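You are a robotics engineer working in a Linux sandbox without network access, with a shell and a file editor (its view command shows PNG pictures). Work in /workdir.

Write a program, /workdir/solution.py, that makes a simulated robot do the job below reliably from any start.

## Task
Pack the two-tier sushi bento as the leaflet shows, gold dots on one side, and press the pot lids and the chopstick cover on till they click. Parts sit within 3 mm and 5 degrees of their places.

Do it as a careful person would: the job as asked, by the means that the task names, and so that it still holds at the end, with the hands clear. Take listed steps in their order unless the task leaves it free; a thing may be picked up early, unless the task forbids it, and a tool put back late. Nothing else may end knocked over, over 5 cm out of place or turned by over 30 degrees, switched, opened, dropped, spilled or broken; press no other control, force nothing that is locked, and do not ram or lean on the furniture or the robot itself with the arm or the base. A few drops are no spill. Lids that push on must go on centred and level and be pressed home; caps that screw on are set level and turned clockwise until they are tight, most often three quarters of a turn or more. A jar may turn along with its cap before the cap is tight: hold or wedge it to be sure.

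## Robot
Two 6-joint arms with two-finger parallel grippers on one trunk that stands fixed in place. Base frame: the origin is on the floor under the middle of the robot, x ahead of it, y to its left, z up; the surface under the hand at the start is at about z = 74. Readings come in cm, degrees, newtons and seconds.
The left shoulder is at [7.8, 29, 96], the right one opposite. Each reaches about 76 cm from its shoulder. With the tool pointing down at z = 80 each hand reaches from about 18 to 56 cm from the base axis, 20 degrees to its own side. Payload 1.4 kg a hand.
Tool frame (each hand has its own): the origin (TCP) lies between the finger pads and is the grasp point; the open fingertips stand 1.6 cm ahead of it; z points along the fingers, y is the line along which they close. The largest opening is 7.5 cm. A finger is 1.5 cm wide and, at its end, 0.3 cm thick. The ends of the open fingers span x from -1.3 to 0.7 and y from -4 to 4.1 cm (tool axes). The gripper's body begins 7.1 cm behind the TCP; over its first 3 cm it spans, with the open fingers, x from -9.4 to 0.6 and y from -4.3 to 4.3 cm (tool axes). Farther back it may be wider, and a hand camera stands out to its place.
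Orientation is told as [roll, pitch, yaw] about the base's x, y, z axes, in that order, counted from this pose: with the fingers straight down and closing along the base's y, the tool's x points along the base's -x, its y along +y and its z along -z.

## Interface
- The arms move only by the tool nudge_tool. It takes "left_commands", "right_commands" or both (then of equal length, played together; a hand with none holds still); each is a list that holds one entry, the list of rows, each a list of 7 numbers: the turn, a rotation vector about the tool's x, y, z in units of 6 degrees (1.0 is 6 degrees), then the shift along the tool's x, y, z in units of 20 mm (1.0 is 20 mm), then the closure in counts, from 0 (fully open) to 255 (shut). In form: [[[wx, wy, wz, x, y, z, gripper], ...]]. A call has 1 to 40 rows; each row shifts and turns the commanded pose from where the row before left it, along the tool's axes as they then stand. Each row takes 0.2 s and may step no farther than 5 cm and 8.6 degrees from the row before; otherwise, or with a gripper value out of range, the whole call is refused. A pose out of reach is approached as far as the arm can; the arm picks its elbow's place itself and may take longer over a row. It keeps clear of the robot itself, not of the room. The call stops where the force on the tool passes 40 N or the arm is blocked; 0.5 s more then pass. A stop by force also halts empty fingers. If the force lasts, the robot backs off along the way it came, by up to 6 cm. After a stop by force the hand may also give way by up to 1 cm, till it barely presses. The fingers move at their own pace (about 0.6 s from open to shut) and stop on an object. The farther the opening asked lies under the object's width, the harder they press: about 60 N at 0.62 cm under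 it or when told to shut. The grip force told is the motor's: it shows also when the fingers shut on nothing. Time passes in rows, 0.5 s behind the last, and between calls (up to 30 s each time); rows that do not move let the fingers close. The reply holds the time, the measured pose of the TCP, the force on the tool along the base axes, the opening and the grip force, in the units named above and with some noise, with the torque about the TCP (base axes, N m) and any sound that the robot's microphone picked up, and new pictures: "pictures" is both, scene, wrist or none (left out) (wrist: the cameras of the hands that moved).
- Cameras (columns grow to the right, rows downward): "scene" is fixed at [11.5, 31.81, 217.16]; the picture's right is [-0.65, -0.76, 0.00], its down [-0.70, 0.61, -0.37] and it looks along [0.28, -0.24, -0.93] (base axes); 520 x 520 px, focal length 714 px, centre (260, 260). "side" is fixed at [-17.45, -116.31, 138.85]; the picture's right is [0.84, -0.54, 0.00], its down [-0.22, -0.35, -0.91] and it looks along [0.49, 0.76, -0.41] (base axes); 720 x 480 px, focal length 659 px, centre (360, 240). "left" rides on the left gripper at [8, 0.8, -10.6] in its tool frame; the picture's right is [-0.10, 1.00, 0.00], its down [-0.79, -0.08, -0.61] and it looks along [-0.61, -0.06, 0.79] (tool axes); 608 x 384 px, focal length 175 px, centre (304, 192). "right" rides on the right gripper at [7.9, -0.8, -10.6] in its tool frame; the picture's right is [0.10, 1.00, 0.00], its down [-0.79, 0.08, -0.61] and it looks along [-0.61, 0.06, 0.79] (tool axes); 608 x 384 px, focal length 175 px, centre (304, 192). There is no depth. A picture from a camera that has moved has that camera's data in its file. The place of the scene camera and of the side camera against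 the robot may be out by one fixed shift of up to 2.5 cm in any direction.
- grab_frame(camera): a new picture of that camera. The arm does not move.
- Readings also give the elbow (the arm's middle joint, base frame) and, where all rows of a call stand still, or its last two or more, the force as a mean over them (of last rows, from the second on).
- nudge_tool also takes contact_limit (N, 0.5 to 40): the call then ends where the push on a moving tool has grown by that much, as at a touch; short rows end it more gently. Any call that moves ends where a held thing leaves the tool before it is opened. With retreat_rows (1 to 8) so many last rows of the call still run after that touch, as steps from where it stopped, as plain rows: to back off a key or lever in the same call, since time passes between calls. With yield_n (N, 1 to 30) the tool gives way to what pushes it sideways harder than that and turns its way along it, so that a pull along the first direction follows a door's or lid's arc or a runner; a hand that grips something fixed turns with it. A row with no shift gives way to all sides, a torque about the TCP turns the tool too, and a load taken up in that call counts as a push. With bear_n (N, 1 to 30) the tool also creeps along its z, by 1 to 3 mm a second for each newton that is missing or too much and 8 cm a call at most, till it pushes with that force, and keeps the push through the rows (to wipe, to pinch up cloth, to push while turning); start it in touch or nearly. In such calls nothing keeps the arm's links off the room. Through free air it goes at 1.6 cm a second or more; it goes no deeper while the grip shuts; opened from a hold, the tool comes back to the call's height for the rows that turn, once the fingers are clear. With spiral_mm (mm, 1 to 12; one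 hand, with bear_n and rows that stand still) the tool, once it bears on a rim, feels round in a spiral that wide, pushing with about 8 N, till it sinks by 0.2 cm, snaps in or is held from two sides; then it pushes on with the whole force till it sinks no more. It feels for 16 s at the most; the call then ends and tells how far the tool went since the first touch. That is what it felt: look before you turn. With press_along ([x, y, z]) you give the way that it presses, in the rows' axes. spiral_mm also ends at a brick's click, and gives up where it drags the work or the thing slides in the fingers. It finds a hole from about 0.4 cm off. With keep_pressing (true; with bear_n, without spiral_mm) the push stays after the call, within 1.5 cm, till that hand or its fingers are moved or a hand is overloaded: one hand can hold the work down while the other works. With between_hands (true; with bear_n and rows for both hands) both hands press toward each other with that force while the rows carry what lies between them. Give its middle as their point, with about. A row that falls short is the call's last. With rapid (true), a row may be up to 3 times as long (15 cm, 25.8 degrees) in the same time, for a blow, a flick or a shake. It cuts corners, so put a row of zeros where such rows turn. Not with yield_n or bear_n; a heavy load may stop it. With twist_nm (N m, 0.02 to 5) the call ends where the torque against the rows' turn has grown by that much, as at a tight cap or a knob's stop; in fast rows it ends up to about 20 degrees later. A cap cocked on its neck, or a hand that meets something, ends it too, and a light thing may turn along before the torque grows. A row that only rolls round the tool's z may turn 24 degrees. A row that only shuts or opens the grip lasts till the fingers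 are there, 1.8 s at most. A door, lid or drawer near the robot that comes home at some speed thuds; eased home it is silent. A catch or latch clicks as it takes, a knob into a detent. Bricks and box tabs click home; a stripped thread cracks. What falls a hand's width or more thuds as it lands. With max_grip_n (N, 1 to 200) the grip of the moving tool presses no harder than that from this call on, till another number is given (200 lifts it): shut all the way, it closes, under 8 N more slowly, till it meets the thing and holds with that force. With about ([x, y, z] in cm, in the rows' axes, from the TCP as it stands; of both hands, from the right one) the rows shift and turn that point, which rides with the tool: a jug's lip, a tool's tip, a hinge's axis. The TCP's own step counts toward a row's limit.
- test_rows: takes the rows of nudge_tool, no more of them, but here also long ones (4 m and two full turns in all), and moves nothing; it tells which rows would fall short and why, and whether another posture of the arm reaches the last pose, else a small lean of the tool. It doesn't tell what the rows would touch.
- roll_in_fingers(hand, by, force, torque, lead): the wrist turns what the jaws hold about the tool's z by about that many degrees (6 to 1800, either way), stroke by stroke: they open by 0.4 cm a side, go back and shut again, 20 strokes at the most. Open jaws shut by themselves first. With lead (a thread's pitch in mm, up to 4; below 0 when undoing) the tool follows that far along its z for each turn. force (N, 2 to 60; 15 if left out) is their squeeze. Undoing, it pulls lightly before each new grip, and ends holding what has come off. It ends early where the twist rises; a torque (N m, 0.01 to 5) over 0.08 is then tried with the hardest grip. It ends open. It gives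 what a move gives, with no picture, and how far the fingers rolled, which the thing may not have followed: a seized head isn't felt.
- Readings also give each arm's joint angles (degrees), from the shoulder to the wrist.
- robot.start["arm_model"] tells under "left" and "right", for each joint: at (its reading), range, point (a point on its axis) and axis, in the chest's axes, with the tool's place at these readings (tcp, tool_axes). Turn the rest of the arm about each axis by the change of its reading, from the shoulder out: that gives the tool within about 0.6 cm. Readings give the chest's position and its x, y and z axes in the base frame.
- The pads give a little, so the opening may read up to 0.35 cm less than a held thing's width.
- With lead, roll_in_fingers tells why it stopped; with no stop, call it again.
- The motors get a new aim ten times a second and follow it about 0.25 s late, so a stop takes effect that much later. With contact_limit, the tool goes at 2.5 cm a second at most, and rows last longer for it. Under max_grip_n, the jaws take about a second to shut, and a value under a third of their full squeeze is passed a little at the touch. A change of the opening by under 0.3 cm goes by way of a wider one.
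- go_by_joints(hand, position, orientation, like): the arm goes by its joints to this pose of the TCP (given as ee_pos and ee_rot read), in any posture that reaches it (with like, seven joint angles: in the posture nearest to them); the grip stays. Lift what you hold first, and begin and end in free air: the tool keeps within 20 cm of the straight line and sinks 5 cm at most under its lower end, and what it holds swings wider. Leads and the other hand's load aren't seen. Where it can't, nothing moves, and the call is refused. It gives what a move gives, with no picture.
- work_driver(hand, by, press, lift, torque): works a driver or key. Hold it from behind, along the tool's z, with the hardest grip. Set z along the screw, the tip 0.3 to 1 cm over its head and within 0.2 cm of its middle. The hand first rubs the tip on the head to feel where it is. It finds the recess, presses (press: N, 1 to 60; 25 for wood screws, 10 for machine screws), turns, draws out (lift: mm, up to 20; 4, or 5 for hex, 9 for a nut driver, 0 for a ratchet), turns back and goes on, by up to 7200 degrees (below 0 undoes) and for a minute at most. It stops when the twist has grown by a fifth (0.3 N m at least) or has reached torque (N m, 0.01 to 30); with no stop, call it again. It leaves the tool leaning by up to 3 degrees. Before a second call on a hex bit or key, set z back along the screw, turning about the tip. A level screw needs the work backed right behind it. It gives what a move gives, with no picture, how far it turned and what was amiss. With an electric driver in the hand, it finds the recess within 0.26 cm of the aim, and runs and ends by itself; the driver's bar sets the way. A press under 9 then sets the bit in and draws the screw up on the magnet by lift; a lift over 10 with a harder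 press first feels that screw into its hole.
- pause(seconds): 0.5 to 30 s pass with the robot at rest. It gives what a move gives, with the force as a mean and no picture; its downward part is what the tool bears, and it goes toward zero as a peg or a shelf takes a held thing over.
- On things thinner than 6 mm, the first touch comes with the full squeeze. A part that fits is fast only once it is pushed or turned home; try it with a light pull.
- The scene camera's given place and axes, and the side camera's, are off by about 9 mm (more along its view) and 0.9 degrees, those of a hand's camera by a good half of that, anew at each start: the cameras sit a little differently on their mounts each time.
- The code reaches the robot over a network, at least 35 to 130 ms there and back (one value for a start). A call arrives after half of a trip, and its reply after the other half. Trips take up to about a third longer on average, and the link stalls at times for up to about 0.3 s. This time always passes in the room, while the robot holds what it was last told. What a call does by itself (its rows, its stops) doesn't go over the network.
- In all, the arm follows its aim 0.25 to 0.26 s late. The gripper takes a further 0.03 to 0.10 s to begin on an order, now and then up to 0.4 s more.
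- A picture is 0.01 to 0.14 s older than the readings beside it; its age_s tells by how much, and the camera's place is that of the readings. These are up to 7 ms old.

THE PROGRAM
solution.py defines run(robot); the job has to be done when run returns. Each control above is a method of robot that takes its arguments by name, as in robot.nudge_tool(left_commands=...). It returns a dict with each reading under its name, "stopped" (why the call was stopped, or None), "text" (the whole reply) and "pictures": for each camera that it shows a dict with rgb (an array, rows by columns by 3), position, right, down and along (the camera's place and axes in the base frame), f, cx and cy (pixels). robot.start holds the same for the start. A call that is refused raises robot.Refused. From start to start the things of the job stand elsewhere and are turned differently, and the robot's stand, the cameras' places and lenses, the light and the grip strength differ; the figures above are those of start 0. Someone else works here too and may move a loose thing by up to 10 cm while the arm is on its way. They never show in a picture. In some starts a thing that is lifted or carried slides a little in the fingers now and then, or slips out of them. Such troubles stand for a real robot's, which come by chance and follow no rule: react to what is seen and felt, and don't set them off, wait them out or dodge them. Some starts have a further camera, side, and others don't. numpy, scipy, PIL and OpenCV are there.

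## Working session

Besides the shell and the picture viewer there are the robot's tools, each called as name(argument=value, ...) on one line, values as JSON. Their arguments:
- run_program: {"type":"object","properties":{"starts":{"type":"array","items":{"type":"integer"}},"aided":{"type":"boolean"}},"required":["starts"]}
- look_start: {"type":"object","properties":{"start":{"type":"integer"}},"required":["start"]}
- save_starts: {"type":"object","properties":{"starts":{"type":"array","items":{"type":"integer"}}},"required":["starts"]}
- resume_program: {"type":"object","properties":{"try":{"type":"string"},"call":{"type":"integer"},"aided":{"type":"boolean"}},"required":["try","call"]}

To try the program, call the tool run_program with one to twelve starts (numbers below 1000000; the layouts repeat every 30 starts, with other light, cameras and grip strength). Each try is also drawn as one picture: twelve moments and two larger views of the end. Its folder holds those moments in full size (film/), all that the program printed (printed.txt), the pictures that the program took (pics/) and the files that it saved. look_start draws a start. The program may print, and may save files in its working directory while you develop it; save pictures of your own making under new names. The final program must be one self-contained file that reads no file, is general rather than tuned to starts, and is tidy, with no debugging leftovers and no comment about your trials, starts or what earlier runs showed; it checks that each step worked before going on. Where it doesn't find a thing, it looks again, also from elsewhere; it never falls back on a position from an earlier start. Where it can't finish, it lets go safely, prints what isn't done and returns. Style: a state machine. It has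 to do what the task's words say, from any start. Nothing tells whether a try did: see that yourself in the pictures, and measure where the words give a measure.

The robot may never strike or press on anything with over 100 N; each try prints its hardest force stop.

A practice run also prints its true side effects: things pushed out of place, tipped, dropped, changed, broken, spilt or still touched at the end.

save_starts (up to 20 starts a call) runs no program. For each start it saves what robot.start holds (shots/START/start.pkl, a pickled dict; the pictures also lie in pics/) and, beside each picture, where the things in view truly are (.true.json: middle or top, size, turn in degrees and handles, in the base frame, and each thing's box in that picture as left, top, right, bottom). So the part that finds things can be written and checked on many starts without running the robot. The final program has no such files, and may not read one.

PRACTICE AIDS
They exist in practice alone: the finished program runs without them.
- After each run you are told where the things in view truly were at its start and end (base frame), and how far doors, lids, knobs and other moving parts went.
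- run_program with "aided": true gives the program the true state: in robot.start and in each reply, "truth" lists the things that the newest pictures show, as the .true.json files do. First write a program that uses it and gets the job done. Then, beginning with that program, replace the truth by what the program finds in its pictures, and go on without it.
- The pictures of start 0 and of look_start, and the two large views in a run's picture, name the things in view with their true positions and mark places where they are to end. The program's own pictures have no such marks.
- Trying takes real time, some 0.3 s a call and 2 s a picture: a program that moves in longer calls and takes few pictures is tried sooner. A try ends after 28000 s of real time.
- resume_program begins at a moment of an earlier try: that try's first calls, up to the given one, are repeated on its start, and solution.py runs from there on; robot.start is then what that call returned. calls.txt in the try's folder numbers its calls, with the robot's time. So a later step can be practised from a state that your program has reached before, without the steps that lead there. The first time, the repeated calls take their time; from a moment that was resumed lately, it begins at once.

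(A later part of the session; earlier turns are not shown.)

run_program(starts=[0,9,11,16,18,17,6,25,29,27,21,12], aided=true)

```text
start 0: the program ran to its end; ended at 3285 s after 1897 calls; force stops 0; side effects: none; picture: runs/029_start0/film.png
truly, at the start (base frame, cm): black bento tier middle [50.7, -9.5, 76.1], turned -85.0 degrees; red bento tier middle [61.1, -32.9, 76.4], turned -90.0 degrees; bento divider middle [39.4, 24.3, 75.9], turned -81.0 degrees; bento divider middle [42.6, 24.8, 75.9], turned -81.0 degrees; bento divider middle [45.7, 25.3, 75.9], turned -81.0 degrees; carrot maki middle [36.9, 11.5, 75.7], turned 100.0 degrees; carrot maki middle [57.5, 40.9, 75.3], turned 12.0 degrees; avocado maki middle [68.9, 4.6, 75.8], turned -159.0 degrees; avocado maki middle [56.5, 11.7, 75.9], turned 31.0 degrees; cabbage maki middle [60.4, 5.1, 75.9], turned 78.0 degrees; cabbage maki middle [43.2, 40.2, 75.3], turned 171.0 degrees; rice paper roll middle [65.9, 12.6, 76.1], turned -65.0 degrees; rice ball middle [46.1, 9.1, 75.7], turned 106.0 degrees; peanut sauce pot middle [34.2, -35.3, 75.1], turned 86.0 degrees; chilli sauce pot middle [65.1, -51.9, 75.1], turned -126.0 degrees; bento lid middle [44.7, -31.7, 75.2], turned -90.0 degrees
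truly, at the end (base frame, cm): black bento tier middle [50.8, -9.4, 76.1], turned -85.0 degrees; red bento tier middle [50.9, -9.4, 80.0], turned -85.0 degrees; bento divider middle [51.1, -12.6, 80.1], turned -175.0 degrees; bento divider middle [51.2, -12.7, 75.9], turned 5.0 degrees; bento divider middle [50.6, -6.3, 75.9], turned 5.0 degrees; carrot maki middle [53.0, -2.8, 75.7], turned 134.0 degrees; carrot maki middle [47.6, -3.3, 75.7], turned -88.0 degrees; avocado maki middle [48.2, -9.6, 75.7], turned -123.0 degrees; avocado maki middle [53.7, -9.2, 75.7], turned 65.0 degrees; cabbage maki middle [54.3, -15.7, 75.7], turned 130.0 degrees; cabbage maki middle [48.6, -16.2, 75.7], turned 172.0 degrees; rice paper roll middle [50.2, -3.2, 80.1], turned -85.0 degrees; rice ball middle [50.7, -8.8, 79.9], turned -85.0 degrees; peanut sauce pot middle [48.8, -16.1, 79.7], turned -178.0 degrees; chilli sauce pot middle [54.3, -15.7, 79.7], turned -29.0 degrees; bento lid middle [50.9, -9.5, 83.0], turned 95.0 degrees

start 9: the program ran to its end; ended at 3218 s after 1911 calls; force stops 0; side effects: none; picture: runs/029_start9/film.png
truly, at the start (base frame, cm): black bento tier middle [46.7, -28.2, 76.1], turned -93.0 degrees; red bento tier middle [56.0, -54.4, 76.4], turned -85.0 degrees; bento divider middle [32.0, 9.6, 75.9], turned -81.0 degrees; bento divider middle [35.2, 10.1, 75.9], turned -81.0 degrees; bento divider middle [38.3, 10.6, 75.9], turned -81.0 degrees; carrot maki middle [44.8, -11.2, 75.3], turned 138.0 degrees; carrot maki middle [44.9, 15.1, 75.3], turned 137.0 degrees; avocado maki middle [28.1, -15.2, 75.3], turned 3.0 degrees; avocado maki middle [44.0, -3.0, 75.3], turned 77.0 degrees; cabbage maki middle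 [45.8, 6.7, 75.3], turned 6.0 degrees; cabbage maki middle [66.4, -1.5, 75.7], turned 5.0 degrees; rice paper roll middle [73.8, -1.5, 75.5], turned 32.0 degrees; rice ball middle [31.6, -5.9, 75.7], turned -63.0 degrees; peanut sauce pot middle [42.8, -86.2, 75.1], turned 110.0 degrees; chilli sauce pot middle [42.7, -74.9, 75.1], turned -142.0 degrees; bento lid middle [36.9, -54.3, 75.2], turned -83.0 degrees
truly, at the end (base frame, cm): black bento tier middle [46.8, -28.2, 76.1], turned -93.0 degrees; red bento tier middle [46.9, -28.2, 80.0], turned -93.0 degrees; bento divider middle [46.8, -31.4, 80.1], turned 177.0 degrees; bento divider middle [47.0, -25.0, 75.9], turned 177.0 degrees; bento divider middle [46.7, -31.4, 75.9], turned 177.0 degrees; carrot maki middle [49.9, -22.0, 75.7], turned -170.0 degrees; carrot maki middle [44.4, -21.6, 75.7], turned -164.0 degrees; avocado maki middle [49.5, -28.5, 75.7], turned 41.0 degrees; avocado maki middle [44.1, -28.1, 75.7], turned 106.0 degrees; cabbage maki middle [43.8, -34.7, 75.7], turned 50.0 degrees; cabbage maki middle [49.3, -34.9, 75.7], turned 62.0 degrees; rice paper roll middle [46.9, -21.9, 80.1], turned 88.0 degrees; rice ball middle [46.9, -27.6, 79.9], turned -93.0 degrees; peanut sauce pot middle [43.8, -34.5, 79.7], turned 78.0 degrees; chilli sauce pot middle [49.3, -34.8, 79.7], turned -179.0 degrees; bento lid middle [46.9, -28.3, 83.0], turned 87.0 degrees

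start 11: the program ran to its end; ended at 3189 s after 1920 calls; force stops 0; side effects: none; picture: runs/029_start11/film.png
truly, at the start (base frame, cm): black bento tier middle [44.2, -12.5, 76.1], turned -89.0 degrees; red bento tier middle [52.8, -37.3, 76.4], turned -99.0 degrees; bento divider middle [25.4, 28.7, 75.9], turned -105.0 degrees; bento divider middle [28.5, 27.9, 75.9], turned -105.0 degrees; bento divider middle [31.6, 27.0, 75.9], turned -105.0 degrees; carrot maki middle [52.1, 13.8, 75.9], turned -4.0 degrees; carrot maki middle [56.0, 3.7, 75.8], turned 77.0 degrees; avocado maki middle [37.2, 11.3, 75.6], turned 96.0 degrees; avocado maki middle [35.4, 3.9, 75.6], turned 126.0 degrees; cabbage maki middle [48.4, 5.3, 75.9], turned 150.0 degrees; cabbage maki middle [36.3, 37.0, 75.3], turned -20.0 degrees; rice paper roll middle [61.4, 22.0, 75.5], turned 171.0 degrees; rice ball middle [27.9, 9.2, 75.7], turned 53.0 degrees; peanut sauce pot middle [41.6, -57.1, 75.1], turned 28.0 degrees; chilli sauce pot middle [35.3, -48.9, 75.1], turned 123.0 degrees; bento lid middle [31.8, -36.0, 75.2], turned -4.0 degrees
truly, at the end (base frame, cm): black bento tier middle [44.4, -12.5, 76.1], turned -88.0 degrees; red bento tier middle [44.4, -12.6, 80.0], turned -88.0 degrees; bento divider middle [44.4, -9.3, 75.9], turned -178.0 degrees; bento divider middle [44.5, -15.7, 75.9], turned -178.0 degrees; carrot maki middle [41.5, -6.1, 75.7], turned -61.0 degrees; carrot maki middle [47.1, -6.1, 75.7], turned 160.0 degrees; avocado maki middle [41.6, -12.7, 75.7], turned 135.0 degrees; avocado maki middle [47.3, -12.5, 75.7], turned -153.0 degrees; cabbage maki middle [47.5, -18.9, 75.7], turned -106.0 degrees; cabbage maki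 middle [41.9, -19.1, 75.7], turned -41.0 degrees; rice paper roll middle [44.0, -6.3, 80.1], turned -88.0 degrees; rice ball middle [44.3, -11.9, 79.9], turned -89.0 degrees; peanut sauce pot middle [41.9, -19.1, 79.7], turned 149.0 degrees; chilli sauce pot middle [47.3, -19.1, 79.7], turned -114.0 degrees; bento lid middle [44.4, -12.7, 83.0], turned 91.0 degrees; short chopstick middle [43.1, -12.7, 83.7], turned -89.0 degrees

start 16: the program ran to its end; ended at 2524 s after 1474 calls; force stops 0; side effects: none; picture: runs/029_start16/film.png
truly, at the start (base frame, cm): black bento tier middle [50.8, -19.5, 76.1], turned -88.0 degrees; red bento tier middle [61.3, -42.9, 76.4], turned -95.0 degrees; bento divider middle [39.9, 20.3, 75.9], turned -91.0 degrees; bento divider middle [43.1, 20.3, 75.9], turned -91.0 degrees; bento divider middle [46.3, 20.2, 75.9], turned -91.0 degrees; carrot maki middle [50.7, 12.6, 75.7], turned 171.0 degrees; carrot maki middle [32.4, 5.8, 75.3], turned 42.0 degrees; avocado maki middle [35.3, -4.8, 75.3], turned -120.0 degrees; avocado maki middle [61.1, 11.6, 75.9], turned -98.0 degrees; cabbage maki middle [48.4, -5.2, 75.3], turned 7.0 degrees; cabbage maki middle [76.3, 19.7, 75.3], turned -64.0 degrees; rice paper roll middle [60.3, 4.9, 76.1], turned -91.0 degrees; rice ball middle [41.4, 5.8, 75.6], turned -1.0 degrees; peanut sauce pot middle [33.0, -52.1, 75.1], turned 93.0 degrees; chilli sauce pot middle [58.5, -66.1, 75.1], turned 38.0 degrees; bento lid middle [44.2, -44.4, 75.2], turned -96.0 degrees
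truly, at the end (base frame, cm): black bento tier middle [51.1, -19.4, 76.1], turned -88.0 degrees; red bento tier middle [51.1, -19.3, 80.0], turned -88.0 degrees; bento divider middle [51.3, -22.5, 80.1], turned -178.0 degrees; bento divider middle [51.0, -16.2, 75.9], turned -178.0 degrees; bento divider middle [51.1, -22.6, 75.9], turned -178.0 degrees; carrot maki middle [53.7, -12.8, 75.7], turned -150.0 degrees; carrot maki middle [48.1, -13.1, 75.7], turned 78.0 degrees; avocado maki middle [53.9, -19.4, 75.7], turned -59.0 degrees; avocado maki middle [48.2, -19.5, 75.7], turned -73.0 degrees; cabbage maki middle [54.1, -25.8, 75.7], turned 41.0 degrees; cabbage maki middle [48.7, -26.0, 75.7], turned -34.0 degrees; rice paper roll middle [50.9, -13.1, 80.1], turned -88.0 degrees; rice ball middle [40.4, 7.9, 75.3], turned -21.0 degrees; peanut sauce pot middle [48.6, -25.9, 79.7], turned -117.0 degrees; chilli sauce pot middle [54.2, -25.7, 79.7], turned -3.0 degrees; bento lid middle [44.2, -44.4, 75.2], turned -96.0 degrees
Not done: rice ball, lid, chopstick, chopstick, chopstick cover
Because the fingers met something on their way to the rice ball

start 18: the program ran to its end; ended at 2712 s after 1574 calls; force stops 0; side effects: none; picture: runs/029_start18/film.png
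truly, at the start (base frame, cm): black bento tier middle [54.5, -13.9, 76.1], turned -91.0 degrees; red bento tier middle [58.3, -42.8, 76.4], turned -94.0 degrees; bento divider middle [39.0, 20.1, 75.9], turned -88.0 degrees; bento divider middle [42.2, 20.3, 75.9], turned -88.0 degrees; bento divider middle [45.4, 20.4, 75.9], turned -88.0 degrees; carrot maki middle [61.8, 0.4, 75.9], turned -43.0 degrees; carrot maki middle [52.9, 13.3, 75.9], turned -66.0 degrees; avocado maki middle [53.5, 4.6, 75.9], turned -180.0 degrees; avocado maki middle [74.6, 22.1, 75.3], turned 50.0 degrees; cabbage maki middle [56.2, 35.0, 75.3], turned -126.0 degrees; cabbage maki middle [57.2, 21.3, 75.9], turned 148.0 degrees; rice paper roll middle [77.1, 13.1, 75.5], turned -173.0 degrees; rice ball middle [41.4, 8.2, 75.8], turned 50.0 degrees; peanut sauce pot middle [42.1, -64.8, 75.1], turned -41.0 degrees; chilli sauce pot middle [40.8, -57.8, 75.1], turned 96.0 degrees; bento lid middle [40.1, -38.3, 75.2], turned -97.0 degrees
truly, at the end (base frame, cm): black bento tier middle [54.7, -13.9, 76.1], turned -90.0 degrees; red bento tier middle [54.7, -13.8, 80.0], turned -90.0 degrees; bento divider middle [54.8, -17.0, 80.1], turned 180.0 degrees; bento divider middle [54.8, -10.7, 75.9], turned -180.0 degrees; bento divider middle [54.8, -17.1, 75.9], turned 180.0 degrees; carrot maki middle [57.5, -7.6, 75.7], turned -16.0 degrees; carrot maki middle [52.0, -7.4, 75.7], turned -24.0 degrees; avocado maki middle [57.5, -13.8, 75.7], turned -138.0 degrees; avocado maki middle [51.9, -13.9, 75.7], turned 79.0 degrees; cabbage maki middle [52.1, -20.3, 75.7], turned -120.0 degrees; cabbage maki middle [57.7, -20.4, 75.7], turned 157.0 degrees; rice paper roll middle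 [67.2, 15.4, 75.5], turned 179.0 degrees; rice ball middle [41.4, 8.2, 75.8], turned 50.0 degrees; peanut sauce pot middle [51.9, -20.3, 79.7], turned 93.0 degrees; chilli sauce pot middle [57.6, -20.3, 79.7], turned -159.0 degrees; bento lid middle [40.1, -38.3, 75.2], turned -97.0 degrees
Not done: rice paper roll, rice ball, lid, chopstick, chopstick, chopstick cover
Because the rice paper roll is out of reach

start 17: the program ran to its end; ended at 3265 s after 1973 calls; force stops 0; side effects: none; picture: runs/029_start17/film.png
truly, at the start (base frame, cm): black bento tier middle [47.3, -31.7, 76.1], turned -94.0 degrees; red bento tier middle [65.7, -62.1, 76.4], turned 95.0 degrees; bento divider middle [31.4, 3.2, 75.9], turned -63.0 degrees; bento divider middle [34.2, 4.7, 75.9], turned -63.0 degrees; bento divider middle [37.1, 6.1, 75.9], turned -63.0 degrees; carrot maki middle [72.3, 3.4, 75.3], turned -16.0 degrees; carrot maki middle [41.5, -5.8, 75.6], turned -80.0 degrees; avocado maki middle [60.7, 2.5, 75.9], turned 104.0 degrees; avocado maki middle [68.9, 13.3, 75.3], turned -148.0 degrees; cabbage maki middle [54.8, 3.7, 75.9], turned 175.0 degrees; cabbage maki middle [44.9, 11.4, 75.6], turned -144.0 degrees; rice paper roll middle [63.0, -9.2, 75.9], turned -39.0 degrees; rice ball middle [40.1, -14.3, 75.8], turned 116.0 degrees; peanut sauce pot middle [32.4, -69.6, 75.1], turned 15.0 degrees; chilli sauce pot middle [32.7, -77.2, 75.1], turned -156.0 degrees; bento lid middle [39.5, -54.0, 75.2], turned -90.0 degrees
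truly, at the end (base frame, cm): black bento tier middle [47.3, -31.7, 76.1], turned -94.0 degrees; red bento tier middle [47.2, -31.6, 80.0], turned -94.0 degrees; bento divider middle [47.1, -34.9, 75.9], turned 176.0 degrees; bento divider middle [47.5, -28.5, 75.9], turned 176.0 degrees; bento divider middle [47.0, -34.8, 80.1], turned 176.0 degrees; carrot maki middle [45.0, -25.1, 75.7], turned -13.0 degrees; carrot maki middle [50.5, -25.3, 75.7], turned 115.0 degrees; avocado maki middle [50.0, -32.1, 75.7], turned 159.0 degrees; avocado maki middle [44.5, -31.5, 75.7], turned -155.0 degrees; cabbage maki middle [49.5, -38.2, 75.7], turned 55.0 degrees; cabbage maki middle [44.0, -37.9, 75.7], turned 41.0 degrees; rice paper roll middle [47.5, -25.4, 80.1], turned -94.0 degrees; rice ball middle [47.2, -31.0, 79.9], turned -93.0 degrees; peanut sauce pot middle [44.0, -38.0, 79.7], turned -35.0 degrees; chilli sauce pot middle [49.6, -38.2, 79.7], turned -177.0 degrees; bento lid middle [47.1, -31.6, 83.0], turned 86.0 degrees

start 6: the program ran to its end; ended at 2787 s after 1655 calls; force stops 0; side effects: none; picture: runs/029_start6/film.png
truly, at the start (base frame, cm): black bento tier middle [42.5, -15.1, 76.1], turned -84.0 degrees; red bento tier middle [55.8, -51.9, 76.4], turned 107.0 degrees; bento divider middle [28.6, 18.6, 75.9], turned -85.0 degrees; bento divider middle [31.7, 18.9, 75.9], turned -85.0 degrees; bento divider middle [34.9, 19.1, 75.9], turned -85.0 degrees; carrot maki middle [21.7, 2.8, 75.3], turned -60.0 degrees; carrot maki middle [34.7, 1.4, 75.8], turned 101.0 degrees; avocado maki middle [61.9, 24.9, 75.3], turned -35.0 degrees; avocado maki middle [28.9, 34.1, 75.3], turned -46.0 degrees; cabbage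 maki middle [48.8, 24.6, 75.9], turned -90.0 degrees; cabbage maki middle [71.4, 15.3, 75.3], turned 105.0 degrees; rice paper roll middle [57.6, 0.3, 75.9], turned -137.0 degrees; rice ball middle [49.1, 33.6, 75.3], turned -150.0 degrees; peanut sauce pot middle [22.5, -35.9, 75.1], turned 14.0 degrees; chilli sauce pot middle [26.4, -55.7, 75.1], turned 62.0 degrees; bento lid middle [33.7, -41.5, 75.2], turned -89.0 degrees
truly, at the end (base frame, cm): black bento tier middle [48.0, -17.2, 76.1], turned -85.0 degrees; red bento tier middle [48.1, -17.2, 80.0], turned -85.0 degrees; bento divider middle [48.4, -20.4, 80.1], turned -175.0 degrees; bento divider middle [47.8, -14.0, 75.9], turned -175.0 degrees; bento divider middle [48.3, -20.4, 75.9], turned -175.0 degrees; carrot maki middle [44.7, -11.0, 75.7], turned -57.0 degrees; carrot maki middle [50.1, -10.5, 75.7], turned 137.0 degrees; avocado maki middle [50.7, -17.0, 75.7], turned -41.0 degrees; avocado maki middle [45.1, -17.5, 75.7], turned -90.0 degrees; cabbage maki middle [45.8, -24.1, 75.7], turned -117.0 degrees; cabbage maki middle [51.5, -23.6, 75.7], turned 110.0 degrees; rice paper roll middle [47.5, -10.9, 80.1], turned 95.0 degrees; rice ball middle [47.9, -16.6, 79.9], turned -84.0 degrees; peanut sauce pot middle [45.9, -23.9, 79.7], turned -177.0 degrees; chilli sauce pot middle [51.5, -23.4, 79.7], turned -159.0 degrees; bento lid middle [48.1, -17.3, 83.0], turned 95.0 degrees

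start 25: the program ran to its end; ended at 2913 s after 1618 calls; force stops 0; side effects: none; picture: runs/029_start25/film.png
truly, at the start (base frame, cm): black bento tier middle [48.3, -10.8, 76.1], turned -102.0 degrees; red bento tier middle [55.1, -37.6, 76.4], turned -93.0 degrees; bento divider middle [30.4, 25.1, 75.9], turned -90.0 degrees; bento divider middle [33.6, 25.0, 75.9], turned -90.0 degrees; bento divider middle [36.8, 25.0, 75.9], turned -90.0 degrees; carrot maki middle [29.4, 13.3, 75.3], turned 70.0 degrees; carrot maki middle [40.9, 14.9, 75.8], turned 72.0 degrees; avocado maki middle [57.9, 40.3, 75.3], turned -56.0 degrees; avocado maki middle [64.5, 12.5, 75.3], turned -30.0 degrees; cabbage maki middle [51.5, 42.0, 75.3], turned -104.0 degrees; cabbage maki middle [44.8, 21.3, 75.8], turned -75.0 degrees; rice paper roll middle [48.6, 7.0, 76.1], turned 157.0 degrees; rice ball middle [30.8, 3.3, 75.3], turned -112.0 degrees; peanut sauce pot middle [38.2, -50.0, 75.1], turned -113.0 degrees; chilli sauce pot middle [56.6, -56.4, 75.1], turned 120.0 degrees; bento lid middle [39.5, -34.0, 75.2], turned -90.0 degrees
truly, at the end (base frame, cm): black bento tier middle [45.8, -8.5, 76.1], turned -104.0 degrees; red bento tier middle [45.8, -8.5, 80.0], turned -104.0 degrees; bento divider middle [45.1, -11.6, 80.1], turned -13.0 degrees; bento divider middle [46.7, -5.4, 75.9], turned -14.0 degrees; bento divider middle [45.1, -11.5, 75.9], turned -14.0 degrees; carrot maki middle [44.7, -1.5, 75.7], turned 88.0 degrees; carrot maki middle [50.0, -2.9, 75.7], turned 76.0 degrees; avocado maki middle [48.6, -8.9, 75.7], turned -174.0 degrees; avocado maki middle [43.2, -7.7, 75.7], turned -30.0 degrees; cabbage maki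 middle [41.6, -14.1, 75.7], turned 137.0 degrees; cabbage maki middle [47.0, -15.5, 75.7], turned -57.0 degrees; rice paper roll middle [47.2, -2.5, 80.1], turned -104.0 degrees; rice ball middle [31.5, 4.3, 75.3], turned -107.0 degrees; peanut sauce pot middle [41.7, -14.1, 79.7], turned -7.0 degrees; chilli sauce pot middle [47.1, -15.4, 79.7], turned -150.0 degrees; bento lid middle [39.5, -34.0, 75.2], turned -90.0 degrees
Not done: rice ball, lid, chopstick, chopstick, chopstick cover
Because the rice ball is not where it was

start 29: the program ran to its end; ended at 3171 s after 1827 calls; force stops 0; side effects: none; picture: runs/029_start29/film.png
truly, at the start (base frame, cm): black bento tier middle [47.5, -20.0, 76.1], turned -90.0 degrees; red bento tier middle [56.9, -42.4, 76.4], turned 85.0 degrees; bento divider middle [32.5, 19.2, 75.9], turned -111.0 degrees; bento divider middle [35.5, 18.1, 75.9], turned -111.0 degrees; bento divider middle [38.5, 17.0, 75.9], turned -111.0 degrees; carrot maki middle [47.4, 10.5, 75.9], turned -31.0 degrees; carrot maki middle [42.3, -0.2, 75.6], turned 118.0 degrees; avocado maki middle [43.2, 27.1, 75.3], turned -145.0 degrees; avocado maki middle [66.5, 14.0, 75.3], turned 104.0 degrees; cabbage maki middle [28.6, -2.1, 75.3], turned 170.0 degrees; cabbage maki middle [65.9, 25.1, 75.3], turned 107.0 degrees; rice paper roll middle [61.9, -2.3, 76.1], turned 88.0 degrees; rice ball middle [51.2, -3.9, 75.9], turned 8.0 degrees; peanut sauce pot middle [30.7, -58.1, 75.1], turned -101.0 degrees; chilli sauce pot middle [47.3, -68.1, 75.1], turned 34.0 degrees; bento lid middle [40.7, -42.4, 75.2], turned -91.0 degrees
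truly, at the end (base frame, cm): black bento tier middle [47.6, -20.0, 76.1], turned -90.0 degrees; red bento tier middle [47.5, -19.9, 80.0], turned -90.0 degrees; bento divider middle [47.6, -23.2, 80.1], turned 180.0 degrees; bento divider middle [47.6, -16.8, 75.9], turned 180.0 degrees; bento divider middle [47.5, -23.2, 75.9], turned 180.0 degrees; carrot maki middle [44.6, -13.7, 75.7], turned 7.0 degrees; carrot maki middle [50.3, -13.6, 75.7], turned -160.0 degrees; avocado maki middle [44.7, -20.0, 75.7], turned -135.0 degrees; avocado maki middle [50.5, -20.1, 75.7], turned 134.0 degrees; cabbage maki middle [50.3, -26.4, 75.7], turned 58.0 degrees; cabbage maki middle [44.7, -26.5, 75.7], turned 115.0 degrees; rice paper roll middle [47.6, -13.6, 80.1], turned 90.0 degrees; rice ball middle [51.4, 2.7, 75.9], turned 8.0 degrees; peanut sauce pot middle [44.6, -26.4, 79.7], turned 32.0 degrees; chilli sauce pot middle [50.4, -26.5, 79.7], turned 154.0 degrees; bento lid middle [40.7, -42.4, 75.2], turned -91.0 degrees
Not done: rice ball, lid, chopstick, chopstick, chopstick cover
Because the fingers met something on their way to the rice ball

start 27: the program ran to its end; ended at 965 s after 507 calls; force stops 0; side effects: none; picture: runs/029_start27/film.png
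truly, at the start (base frame, cm): black bento tier middle [37.9, -15.6, 76.1], turned -84.0 degrees; red bento tier middle [47.0, -40.2, 76.4], turned -88.0 degrees; bento divider middle [19.5, 24.6, 75.9], turned -81.0 degrees; bento divider middle [22.6, 25.1, 75.9], turned -81.0 degrees; bento divider middle [25.8, 25.6, 75.9], turned -81.0 degrees; carrot maki middle [61.9, 15.9, 75.3], turned -98.0 degrees; carrot maki middle [53.1, 4.5, 75.6], turned 121.0 degrees; avocado maki middle [41.8, 31.9, 75.3], turned 180.0 degrees; avocado maki middle [48.6, 16.3, 75.9], turned 146.0 degrees; cabbage maki middle [32.7, 3.4, 75.8], turned 80.0 degrees; cabbage maki middle [21.8, -2.0, 75.3], turned 21.0 degrees; rice paper roll middle [43.6, 5.5, 76.1], turned 10.0 degrees; rice ball middle [24.9, 6.6, 75.7], turned 153.0 degrees; peanut sauce pot middle [52.7, -60.1, 75.1], turned 16.0 degrees; chilli sauce pot middle [24.1, -68.4, 75.1], turned 77.0 degrees; bento lid middle [28.4, -39.8, 75.2], turned -88.0 degrees
truly, at the end (base frame, cm): black bento tier middle [37.8, -15.6, 76.1], turned -84.0 degrees; red bento tier middle [47.0, -40.2, 76.4], turned -88.0 degrees; bento divider middle [19.3, 24.6, 75.9], turned -81.0 degrees; bento divider middle [38.2, -18.8, 75.9], turned -174.0 degrees; bento divider middle [25.7, 25.6, 75.9], turned -81.0 degrees; carrot maki middle [61.9, 15.9, 75.3], turned -98.0 degrees; carrot maki middle [53.1, 4.5, 75.6], turned 121.0 degrees; avocado maki middle [41.8, 31.9, 75.3], turned 180.0 degrees; avocado maki middle [48.6, 16.3, 75.9], turned 146.0 degrees; cabbage maki middle [32.7, 3.4, 75.8], turned 80.0 degrees; cabbage maki middle [21.8, -2.0, 75.3], turned 21.0 degrees; rice paper roll middle [43.6, 5.5, 76.1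], turned 10.0 degrees; rice ball middle [24.9, 6.6, 75.7], turned 153.0 degrees; peanut sauce pot middle [52.7, -60.1, 75.1], turned 16.0 degrees; chilli sauce pot middle [24.1, -68.4, 75.1], turned 77.0 degrees; bento lid middle [28.4, -39.8, 75.2], turned -88.0 degrees
Not done: divider, carrot maki, carrot maki, avocado maki, avocado maki, cabbage maki, cabbage maki, red tier, divider, chilli pot, peanut pot, pot lid, pot lid, rice paper roll, rice ball, lid, chopstick, chopstick, chopstick cover
Because the left arm stopped: left hand out of reach, approached as far as the arm can

start 21: the program ran to its end; ended at 3398 s after 2059 calls; force stops 0; side effects: none; picture: runs/029_start21/film.png
truly, at the start (base frame, cm): black bento tier middle [46.9, -23.3, 76.1], turned -95.0 degrees; red bento tier middle [56.2, -46.9, 76.4], turned -89.0 degrees; bento divider middle [32.1, 12.5, 75.9], turned -94.0 degrees; bento divider middle [35.3, 12.3, 75.9], turned -94.0 degrees; bento divider middle [38.4, 12.1, 75.9], turned -94.0 degrees; carrot maki middle [71.4, 6.9, 75.3], turned -83.0 degrees; carrot maki middle [39.5, -6.0, 75.8], turned 122.0 degrees; avocado maki middle [61.3, -9.6, 75.6], turned 28.0 degrees; avocado maki middle [51.2, 24.4, 75.3], turned -102.0 degrees; cabbage maki middle [59.0, 0.1, 75.9], turned 129.0 degrees; cabbage maki middle [60.6, 23.5, 75.3], turned -150.0 degrees; rice paper roll middle [48.1, 12.3, 76.1], turned 137.0 degrees; rice ball middle [32.5, -2.5, 75.5], turned 55.0 degrees; peanut sauce pot middle [28.6, -56.5, 75.1], turned 63.0 degrees; chilli sauce pot middle [66.3, -70.1, 75.1], turned -157.0 degrees; bento lid middle [39.9, -49.1, 75.2], turned -88.0 degrees
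truly, at the end (base frame, cm): black bento tier middle [47.0, -23.3, 76.1], turned -95.0 degrees; red bento tier middle [46.9, -23.4, 80.0], turned -95.0 degrees; bento divider middle [46.6, -26.6, 80.1], turned 175.0 degrees; bento divider middle [47.3, -20.1, 75.9], turned 175.0 degrees; bento divider middle [46.8, -26.5, 75.9], turned 174.0 degrees; carrot maki middle [44.8, -16.7, 75.7], turned -78.0 degrees; carrot maki middle [50.4, -17.2, 75.7], turned -162.0 degrees; avocado maki middle [49.9, -23.6, 75.7], turned 100.0 degrees; avocado maki middle [44.2, -23.1, 75.7], turned -105.0 degrees; cabbage maki middle [49.1, -30.1, 75.7], turned 169.0 degrees; cabbage maki middle [43.5, -29.5, 75.7], turned -140.0 degrees; rice paper roll middle [47.3, -17.1, 80.1], turned 85.0 degrees; rice ball middle [44.1, -23.0, 79.9], turned 64.0 degrees; peanut sauce pot middle [43.4, -29.7, 79.7], turned -172.0 degrees; chilli sauce pot middle [49.2, -30.2, 79.7], turned -26.0 degrees; bento lid middle [39.9, -49.1, 75.2], turned -88.0 degrees
Not done: rice ball, lid, chopstick, chopstick, chopstick cover
Because the fingers met something on their way to the rice ball

start 12: the program ran to its end; ended at 3115 s after 1819 calls; force stops 0; side effects: none; picture: runs/029_start12/film.png
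truly, at the start (base frame, cm): black bento tier middle [39.2, -16.6, 76.1], turned -90.0 degrees; red bento tier middle [44.8, -43.8, 76.4], turned -89.0 degrees; bento divider middle [22.9, 24.2, 75.9], turned -102.0 degrees; bento divider middle [26.0, 23.6, 75.9], turned -102.0 degrees; bento divider middle [29.2, 22.9, 75.9], turned -102.0 degrees; carrot maki middle [44.8, 22.0, 75.9], turned 42.0 degrees; carrot maki middle [35.9, 31.6, 75.3], turned -141.0 degrees; avocado maki middle [53.0, 0.5, 75.7], turned -2.0 degrees; avocado maki middle [64.9, 13.6, 75.3], turned -143.0 degrees; cabbage maki middle [48.1, 9.6, 75.9], turned 13.0 degrees; cabbage maki middle [34.3, 12.9, 75.8], turned 174.0 degrees; rice paper roll middle [44.2, 0.6, 76.1], turned -82.0 degrees; rice ball middle [19.6, 5.2, 75.3], turned -54.0 degrees; peanut sauce pot middle [21.6, -61.8, 75.1], turned -30.0 degrees; chilli sauce pot middle [42.3, -62.2, 75.1], turned 74.0 degrees; bento lid middle [26.4, -40.8, 75.2], turned -98.0 degrees
truly, at the end (base frame, cm): black bento tier middle [39.3, -16.6, 76.1], turned -91.0 degrees; red bento tier middle [39.3, -16.5, 80.0], turned -91.0 degrees; bento divider middle [39.3, -19.7, 80.1], turned 179.0 degrees; bento divider middle [39.4, -13.4, 75.9], turned 179.0 degrees; bento divider middle [39.3, -19.8, 75.9], turned 179.0 degrees; carrot maki middle [42.1, -10.3, 75.7], turned -18.0 degrees; carrot maki middle [36.5, -10.1, 75.7], turned 137.0 degrees; avocado maki middle [36.6, -16.6, 75.7], turned 29.0 degrees; avocado maki middle [42.1, -16.8, 75.7], turned -76.0 degrees; cabbage maki middle [41.9, -23.3, 75.7], turned 46.0 degrees; cabbage maki middle [36.3, -23.1, 75.7], turned -173.0 degrees; rice paper roll middle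 [39.3, -10.2, 80.1], turned -91.0 degrees; rice ball middle [39.2, -15.8, 79.9], turned -91.0 degrees; peanut sauce pot middle [36.5, -23.0, 79.7], turned 119.0 degrees; chilli sauce pot middle [42.1, -23.0, 79.7], turned 180.0 degrees; bento lid middle [39.3, -16.6, 83.0], turned 89.0 degrees
```

```bash
cd /workdir; for k in 0 9 11 16 18 17 6 25 29 27 21 12; do echo "== $k"; grep -h TROUBLE runs/029_start$k/log.txt | cut -c1-170; done; cat lg.py
```

```text
== 0
 992 TROUBLE the peanut pot is not where it was
1787 TROUBLE the chopstick cover does not come nearer
== 9
 273 TROUBLE the divider does not go in
 517 TROUBLE the right arm stopped: stopped in row 7 (right hand): the held thing left the tool; the commanded pose is now the measured one
1005 TROUBLE the right arm stopped: stopped in row 11 (right hand): the held thing left the tool; the commanded pose is now the measured one
1454 TROUBLE the fingers met something on their way to the rice paper roll
1472 TROUBLE the rice paper roll is not where it was
1661 TROUBLE the right arm stopped: stopped in row 7 (right hand): the held thing left the tool; the commanded pose is now the measured one
== 11
1445 TROUBLE the fingers do not come down on the rice paper roll
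1468 TROUBLE the fingers do not come down on the rice paper roll
1578 TROUBLE the rice ball is not where it was
1587 TROUBLE the rice ball is not where it was
== 16
1376 TROUBLE the fingers met something on their way to the rice ball
1396 TROUBLE the fingers met something on their way to the rice ball
1428 TROUBLE the fingers missed the rice ball
1451 TROUBLE the fingers met something on their way to the rice ball
1471 TROUBLE the fingers met something on their way to the rice ball
== 18
1479 TROUBLE the fingers missed the rice paper roll
1534 TROUBLE the fingers missed the rice paper roll
1561 TROUBLE the fingers do not come down on the rice paper roll
1568 TROUBLE the rice paper roll is out of reach
1573 TROUBLE the rice paper roll is out of reach
== 17
 884 TROUBLE the cabbage maki is not where it was
1825 TROUBLE the fingers met something on their way to the chopstick cover
1848 TROUBLE the fingers met something on their way to the chopstick cover
1875 TROUBLE the fingers met something on their way to the chopstick cover
== 6
  24 TROUBLE the black tier has been moved
 457 TROUBLE the avocado maki is not where it was
== 25
  24 TROUBLE the black tier has been moved
 225 TROUBLE the divider does not go in
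 611 TROUBLE the fingers met something on their way to the avocado maki
 632 TROUBLE the left hand is held back
1492 TROUBLE the rice paper roll is not where it was
1567 TROUBLE the rice ball is not where it was
1575 TROUBLE the rice ball is not where it was
1589 TROUBLE the rice ball is not where it was
1603 TROUBLE the rice ball is not where it was
1617 TROUBLE the rice ball is not where it was
== 29
 437 TROUBLE the carrot maki meets something on its way down
 462 TROUBLE the carrot maki meets something on its way down
 485 TROUBLE the carrot maki meets something on its way down
 524 TROUBLE the right arm stopped: stopped in row 7 (right hand): the held thing left the tool; the commanded pose is now the measured one
1726 TROUBLE the fingers met something on their way to the rice ball
1746 TROUBLE the fingers met something on their way to the rice ball
1774 TROUBLE the fingers met something on their way to the rice ball
1793 TROUBLE the rice ball is not where it was
1824 TROUBLE the fingers met something on their way to the rice ball
== 27
 232 TROUBLE the left arm stopped: left hand out of reach, approached as far as the arm can
 269 TROUBLE the left arm stopped: left hand out of reach, approached as far as the arm can
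 344 TROUBLE the left arm stopped: left hand out of reach, approached as far as the arm can
 382 TROUBLE the left arm stopped: left hand out of reach, approached as far as the arm can
 486 TROUBLE the left arm stopped: left hand out of reach, approached as far as the arm can
== 21
 199 TROUBLE the divider does not go in
 405 TROUBLE the divider does not go in
1963 TROUBLE the fingers met something on their way to the rice ball
1979 TROUBLE the fingers met something on their way to the rice ball
1996 TROUBLE the fingers met something on their way to the rice ball
2040 TROUBLE the right arm stopped: stopped in row 2 (right hand): the held thing left the tool; the commanded pose is now the measured one
2057 TROUBLE the fingers met something on their way to the rice ball
== 12
1763 TROUBLE the chopstick cover is not where it was
"""python3 lg.py RUN from to [all]: the log between two calls, without the matches of bystanders"""
import sys,re
run,a,b=sys.argv[1],int(sys.argv[2]),int(sys.argv[3])
f=(f'/tmp/rp/{run[1:]}' if run[0]=='r' else f'/workdir/runs/{run}')+'/log.txt'
for l in open(f):
    m=re.match(r' *(\d+) ',l)
    if m and a<=int(m[1])<=b:
        if not sys.argv[4:] and (' match ' in l or 'settle' in l): continue
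        if ' 0 0.00 chi 0' in l: continue
        print(re.sub(r' +',' ',l.rstrip())[:170])
```

```bash
cd /workdir && cat m/b_parts.py
```

```text
# ---------------------------------------------------------------------------------------- parts

# An outline is a solid whose silhouette shows these colours inside, between two heights; a picture's
# edges may lie off it by about so many pixels. With facing, it shows to that side only.
Outline = namedtuple('Outline', 'solid colours low high bias facing', defaults=(-99, 99, 0.2, None))
# A patch is a piece of a part's ground plan, less a hole, that shows these colours at these
# heights (or, if not wanted, does not).
Patch = namedtuple('Patch', 'colours heights area hole wanted', defaults=(None, True))
# A mark is some points that show these colours, unless the part is turned round; they face this way.
Mark = namedtuple('Mark', 'colours points facing')

WIDEST, FINGERTIP = 7.5, 1.6
# The hand's pitch, and how far it leans aside to keep clear of something as it takes a part.
SLANTS = [(pitch, 0) for pitch in (15, 5, 25, -5, 33, 40, 46, 50, -15, -25, -35)] + [(5, -7), (5, 7), (5, -12), (5, 12)]


class Grasp(namedtuple('Grasp', 'pose width cost rough lean', defaults=(False, 0))):
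    """The tool's pose in the frame of the held part, the part's width there and how unwelcome the grasp
    is. A rough one only serves to bring the part nearer."""

    def reaching(self):
        """The grasp as it is before the fingers shut and right the part."""
        return self._replace(pose=self.pose @ turn('x', self.lean))

    def basis(self, part):
        """The pose of a part that the grasp goes by: a rough one takes a leaning part as if it stood level."""
        pose, half = part.world(), part.kind.height / 2
        return upright(*(pose @ shift(z=half))[:3, 3], yaw_of(pose)) @ shift(z=-half) if self.rough else pose


def pinches(width, headings, points, cost=0.0):
    """The grasps with the fingertips 1 cm past one of the points, the first of which is the best. The
    hand's heading is across the line along which it closes."""
    return [Grasp(upright(*point, heading) @ turn('y', -pitch) @ DOWN @ shift(z=1 - FINGERTIP), width,
                  cost + 0.08 * math.dist(point, points[0]) ** 2 + ((pitch - 12) / 28) ** 2 + abs(lean), False, lean)
            for point in points for heading in headings for pitch, lean in SLANTS]


def stretch(width, tips, pitch, cost, spin=0, swivel=0):
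    """A rough grasp with the hand held low and its fingertips at this point, for the end of the arm's reach."""
    pose = shift(*tips) @ turn('y', -pitch) @ turn('z', spin) @ turn('y', swivel) @ DOWN @ shift(z=-FINGERTIP)
    return Grasp(pose, width, cost, True)


def round_grasps(width, height):
    far = [(0.5, 1.15, 52, 3), (0.4, 1.6, 55, 4)]
    return pinches(width, [0], [(0, 0, height)]) + [stretch(width, (x, 0, z), pitch, cost) for x, z, pitch, cost in far]


class Kind:
    """What a part looks like and how it is held. Its origin is the middle of its underside; period is
    the turn that leaves it as it was, 0 for a round part; squeeze is the grip force for it. The fingertips
    can drag it by the spots on its top; for a small part, their x counts away from the arm."""

    def __init__(self, name, period, blocks, outlines, patches, grasps=(), squeeze=15, mark=None, spots=()):
        self.name, self.period, self.blocks, self.outlines, self.patches = name, period, blocks, outlines, patches
        self.grasps, self.squeeze, self.mark, self.spots = sorted(grasps, key=lambda grasp: grasp.cost), squeeze, mark, spots
        self.body = Body(blocks)
        self.hull = Body([Solid(self.body.corners)])
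        self.plan = self.body.corners[ConvexHull(self.body.corners[:, :2]).vertices, :2]
        self.radius, self.height = norm(self.plan).max(), self.body.high[2]
        self.large = self.radius > 9 and np.ptp(self.plan[:, 1]) > 3
        self.turns = turn('z', np.arange(0, 360, period or 15))


def nearest_turn(period, seat, pose):
    """The seat, turned by whole periods to be as near as may be to the pose."""
    angle = yaw_of(inverse(seat) @ pose)
    return seat @ turn('z', angle - wrap(angle, period) if period else angle)


BLACK, RED, WOOD = ('black', 'glare'), ('red', 'pink'), ('table', 'bamboo', 'rice')
RICE, WRAP = ('rice', 'cream', 'bamboo', 'white'), ('cream', 'rice', 'bamboo', 'carrot', 'avocado')
TIER_PLAN = rounded(rectangle(19.8, 13.3), 0.1, 8)
WALL, FLOOR, FOOT, TIER_HEIGHT = 0.25, 0.4, 0.6, 4.2
SLOT_X, CELL_X, ROW_Y = 3.25, 6.5, 2.8
PLATE_TOP, CRADLE_BED, CRADLE_Y = 1.0, 1.65, 1.15


def plain(colours, plan, heights):
    """The patches of a part of one colour."""
    return [Patch(colours, heights, plan), Patch(colours, heights, rounded(plan, 1.2), rounded(plan, 0.2), False)]


def tier_kind(name, colours, base, slots):
    top, middle = base + TIER_HEIGHT, base + TIER_HEIGHT / 2 + 0.05
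    blocks = [prism(rectangle(20, WALL, y=side * (6.75 - WALL / 2)), base, top) for side in (-1, 1)]
    blocks += [prism(rectangle(WALL, 13.5, x=side * (10 - WALL / 2)), base, top) for side in (-1, 1)]
    blocks.append(prism(rectangle(19.3, 12.8), 0, base + FLOOR))
    blocks += [prism(rectangle(0.9, 0.6, x, y), base, base + 3.2) for x in slots for y in (-6.25, 6.25)]
    side = shift(0, -6.75, middle) @ turn('x', 90)
    outlines = [Outline(prism(rounded(rectangle(19.7, 13.2), 0.1, 8), base, top - 0.08), colours, top - 0.15),
                Outline(moved(prism(circle(0.87), 0, 0.06), side), ('gold',), facing=side[:3, 2])]
    if colours is RED:
        outlines.append(Outline(prism(rounded(rectangle(19.5, 13.0), 0.15, 8), base, top), RED, high=base + 0.1, bias=1.0))
    grasps = []
    for sign in (-1, 1):
        grasps += pinches(WALL, (0, 180), [(x, sign * 6.62, top - 1) for x in (0, -2, 2, -5, 5, -7, 7)])
        grasps += pinches(WALL, (90, 270), [(sign * 9.87, y, top - 1) for y in (0, -2, 2, -4, 4)], 0.5)
    dot = Mark(('gold',), place(side, np.c_[circle(0.4, corners=8), np.zeros(8)]), side[:3, 2])
    return Kind(name, 360, blocks, outlines, plain(colours, TIER_PLAN, (base, top)), grasps, 45, dot)


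def lid_kind():
    plate = prism(TIER_PLAN, FOOT, PLATE_TOP)
    blocks = [plate, prism(rectangle(19.3, 12.8), 0, FOOT)]
    for side in (-1, 1):
        blocks.append(prism(rectangle(0.3, 4.0, x=side * 8.9), PLATE_TOP, 2.5))
        blocks += [prism(rectangle(1.4, width, side * 6.0, y), PLATE_TOP, 2.5)
                   for y, width in ((-1.85, 0.3), (0, 1.2), (1.85, 0.3))]
    grasps = pinches(4.0, [180], [(6.0, 0, 2.2)]) + pinches(0.3, (90, 270), [(8.9, 0, 2.2)], 0.5)
    return Kind('lid', 180, blocks, [Outline(plate, BLACK, PLATE_TOP - 0.1)], plain(BLACK, TIER_PLAN, (PLATE_TOP,)),
                grasps, 45)


def cover_kind():
    plan = rectangle(19, 4.7)
    body = prism(plan, 0, 1.8)
    grasps = pinches(4.7, [0], [(x, 0, 1.5) for x in (0, -2, 2, -4, 4, -6, 6)])
    outlines = [Outline(body, RED, 1.7), Outline(body, RED, high=0.1, bias=0.7)]
    return Kind('chopstick cover', 180, [body], outlines, plain(RED, plan, (0, 1.8)), grasps, 25,
                spots=[(x, y, 1.8) for y in (0, 1.3, -1.3) for x in (-8.4, 8.4)])


def divider_kind():
    plan = rectangle(12.5, 0.3)
    body = prism(plan, 0, 3.1)
    patches = [Patch(('green',), (1.3, 2.7), plan)]
    grasps = pinches(0.3, [0], [(x, 0, 2.4) for x in (0, -2, 2, -4, 4)])
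    return Kind('divider', 180, [body], [Outline(body, ('green',))], patches, grasps, 45)


def maki_kind(filling):
    outlines = [Outline(prism(circle(1.7), 2.64, 2.65), RICE), Outline(prism(circle(1.8), 0, 2.6), ('nori',), high=2.4)]
    patches = [Patch((filling,), (2.6,), circle(0.45)), Patch(RICE, (2.6,), circle(1.5), circle(0.95))]
    return Kind(filling + ' maki', 0, [prism(circle(1.8, corners=12), 0, 2.6)], outlines, patches,
                round_grasps(3.6, 1.8), 8, spots=[(x, 0, 2.6) for x in (1.3, 0.8, 0.3, -0.2)])


def roll_kind():
    section = circle(1, corners=16) * [1.68, 1.48]
    levels = [(section * scale, side * y) for side in (-1, 1) for y, scale in ((4.2, 1), (4.5, 0.8))]
    body = moved(layers(*levels), shift(z=1.5) @ turn('x', 90))
    grasps = pinches(3.4, [90], [(0, y, 1.6) for y in (0, -1.5, 1.5, -3, 3)])
    for pitch, past, cost in ((20, 0.7, 2), (33, 0.4, 3), (44, 0.12, 5), (53, -0.1, 8)):
        grasps += [stretch(3.3, (past * math.sin(pitch * DEG), y, 1.5 - past * math.cos(pitch * DEG)), pitch,
                           cost + abs(y) / 2 + abs(swivel) / 30, spin, swivel)
                   for y in (0, -2, 2) for spin in (-90, 90) for swivel in (0, -15, 15)]
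    return Kind('rice paper roll', 180, [body], [Outline(body, WRAP)], plain(WRAP, rectangle(3.0, 8.6), (1.8,)),
                grasps, 8, spots=[(x, 0, 3.0) for x in (1.6, 0.8, 0.2)])


def ball_kind():
    corners = [[-1.6, -1.5], [1.6, -1.5], [0, 1.5]]
    plan, face, band = rounded(corners, 0.9), rounded(corners, 0.65), rectangle(1.8, 2.0, y=-1.4)
    body = layers((face, 0), (plan, 0.3), (plan, 2.3), (face, 2.6))
    outlines = [Outline(body, ('rice', 'cream'), 0.5), Outline(prism(band, 2.6, 2.62), ('nori', 'black'))]
    patches = [Patch(RICE, (2.6,), face, rounded(band, 0.2)), Patch(('nori', 'black'), (2.6,), rectangle(1.4, 1.5, y=-1.3))]
    grasps = pinches(4.8, (0, 180), [(0, 0, 1.8)])
    for side in (-1, 1):
        grasps += pinches(4.65, (side * 62, side * 62 + 180), [(side * 0.35, -0.84, 1.8)], 0.5)
    return Kind('rice ball', 360, [prism(rounded(corners, 0.9, 8), 0, 2.6)], outlines, patches, grasps, 8,
                spots=[(0.3, 0, 2.6)])


def chopstick_kind():
    plan = np.array([[-8.5, -0.3], [5.6, -0.3], [8.5, -0.13], [8.5, 0.13], [5.6, 0.3], [-8.5, 0.3]])
    grasps = [grasp for z, cost in ((0.95, 0), (1.3, 1.5))
              for grasp in pinches(0.6, (0, 180), [(x, 0, z) for x in (0, -1, 1)], cost)]
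    return Kind('chopstick', 360, [prism(plan, 0, 0.6)], [Outline(prism(plan, 0.59, 0.6), WOOD)],
                plain(WOOD, plan, (0.6,)), grasps, 20)


def pot_kind(name, side, top):
    """The sauce is glossy, so that its colour is sure only from above."""
    plan = circle(1.68)
    outlines = [Outline(prism(plan, 0, 2.2), side, high=2.1), Outline(prism(circle(1.64), 2.18, 2.19), (), bias=0.4)]
    return Kind(name, 0, [prism(circle(1.68, corners=12), 0, 2.2)], outlines, plain(top, plan, (2.2,)),
                round_grasps(3.36, 1.9), spots=[(2.2, 0, 2.2)])


def pot_lid_kind():
    plan = circle(1.95)
    return Kind('pot lid', 0, [prism(circle(1.95, corners=12), 0, 1.1)], [Outline(prism(plan, 0, 1.1), ('white',), 0.5)],
                plain(('white',), plan, (1.1,)), pinches(3.9, [0], [(0, 0, 1.3)]), 25, spots=[(x, 0, 1.1) for x in (0.8, 0, -0.6)])


def leaflet_kind():
    """The leaflet leans back on a prop; only its margins are plain white."""
    def strip(colours, length, width, x, up, wanted=True):
        return Patch(colours, (max(up, 0) * 0.866,), rectangle(length, width, x, up * 0.5 - 7.5), None, wanted)

    body = Solid(np.array([[x, y, z] for x in (-21.3, 21.3) for y, z in ((-7.5, 0), (7.5, 26.5), (9, 0))]))
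    patches = [strip(('white',), 41, 0.5, 0, up) for up in (0.8, 29.2)] + [strip(('white',), 41, 1.0, 0, -2.5, False)]
    patches += [strip(('white',), 1.5, 2.0, x, 4, False) for x in (-23, 23)]
    return Kind('leaflet', 360, [body], [], patches)


BLACK_TIER = tier_kind('black tier', BLACK, 0, (-SLOT_X, SLOT_X))
RED_TIER = tier_kind('red tier', RED, FOOT, (SLOT_X,))
LID, COVER, DIVIDER, CHOPSTICK, LEAFLET = lid_kind(), cover_kind(), divider_kind(), chopstick_kind(), leaflet_kind()
MAKI = {filling: maki_kind(filling) for filling in ('carrot', 'avocado', 'cabbage')}
ROLL, BALL, POT_LID = roll_kind(), ball_kind(), pot_lid_kind()
CHILLI_POT = pot_kind('chilli pot', ('chilli',), RED + ('chilli',))
PEANUT_POT = pot_kind('peanut pot', ('gold',), ('gold',))


# ------------------------------------------------------------------------------------- the hand

# The edges of a finger as its camera sees them, with y counted outward from the gripping face.
FINGER_BACK = np.array([[0.6, 0.26, 1.62], [0.61, 0.75, -1.19], [0.62, 2.2, -4.66]])
FINGER_FACE = np.array([[0.05, 0.02, 1.52], [-0.52, 0.04, 1.52], [-1.75, 0.02, 0.08], [-4.48, 0.21, -2.88]])


@lru_cache(maxsize=None)
def hand_body(opening):
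    """The fingers, the gripper, the wrist and the camera, in the tool's frame."""
    sections = [(-0.55, 0.27, 1.6), (-2.9, 0.75, -1.2), (-6.0, 2.2, -4.7), (-8.0, 2.6, -7.0)]
    blocks = []
    for side in (-1, 1):
        levels = [(rectangle(0.6 - x, thick, (0.6 + x) / 2, side * (opening + thick) / 2), z) for x, thick, z in sections]
        blocks += [layers(*levels[:2]), layers(*levels[1:])]
    half = max(4.3, opening / 2 + 2.6)
    blocks += [box((-9.4, 0.9), (-half, half), (-10.1, -6.9)), prism(circle(3.5, -4.4, corners=6), -17, -10),
               prism(circle(6.5, -4.4, corners=6), -27, -16),
               layers((rectangle(1.6, 4.0, 8.3), -9.9), (rectangle(3.4, 4.0, 8.7), -11.3), (rectangle(11, 4.0, 4.5), -13.6))]
    return Body(blocks)
```

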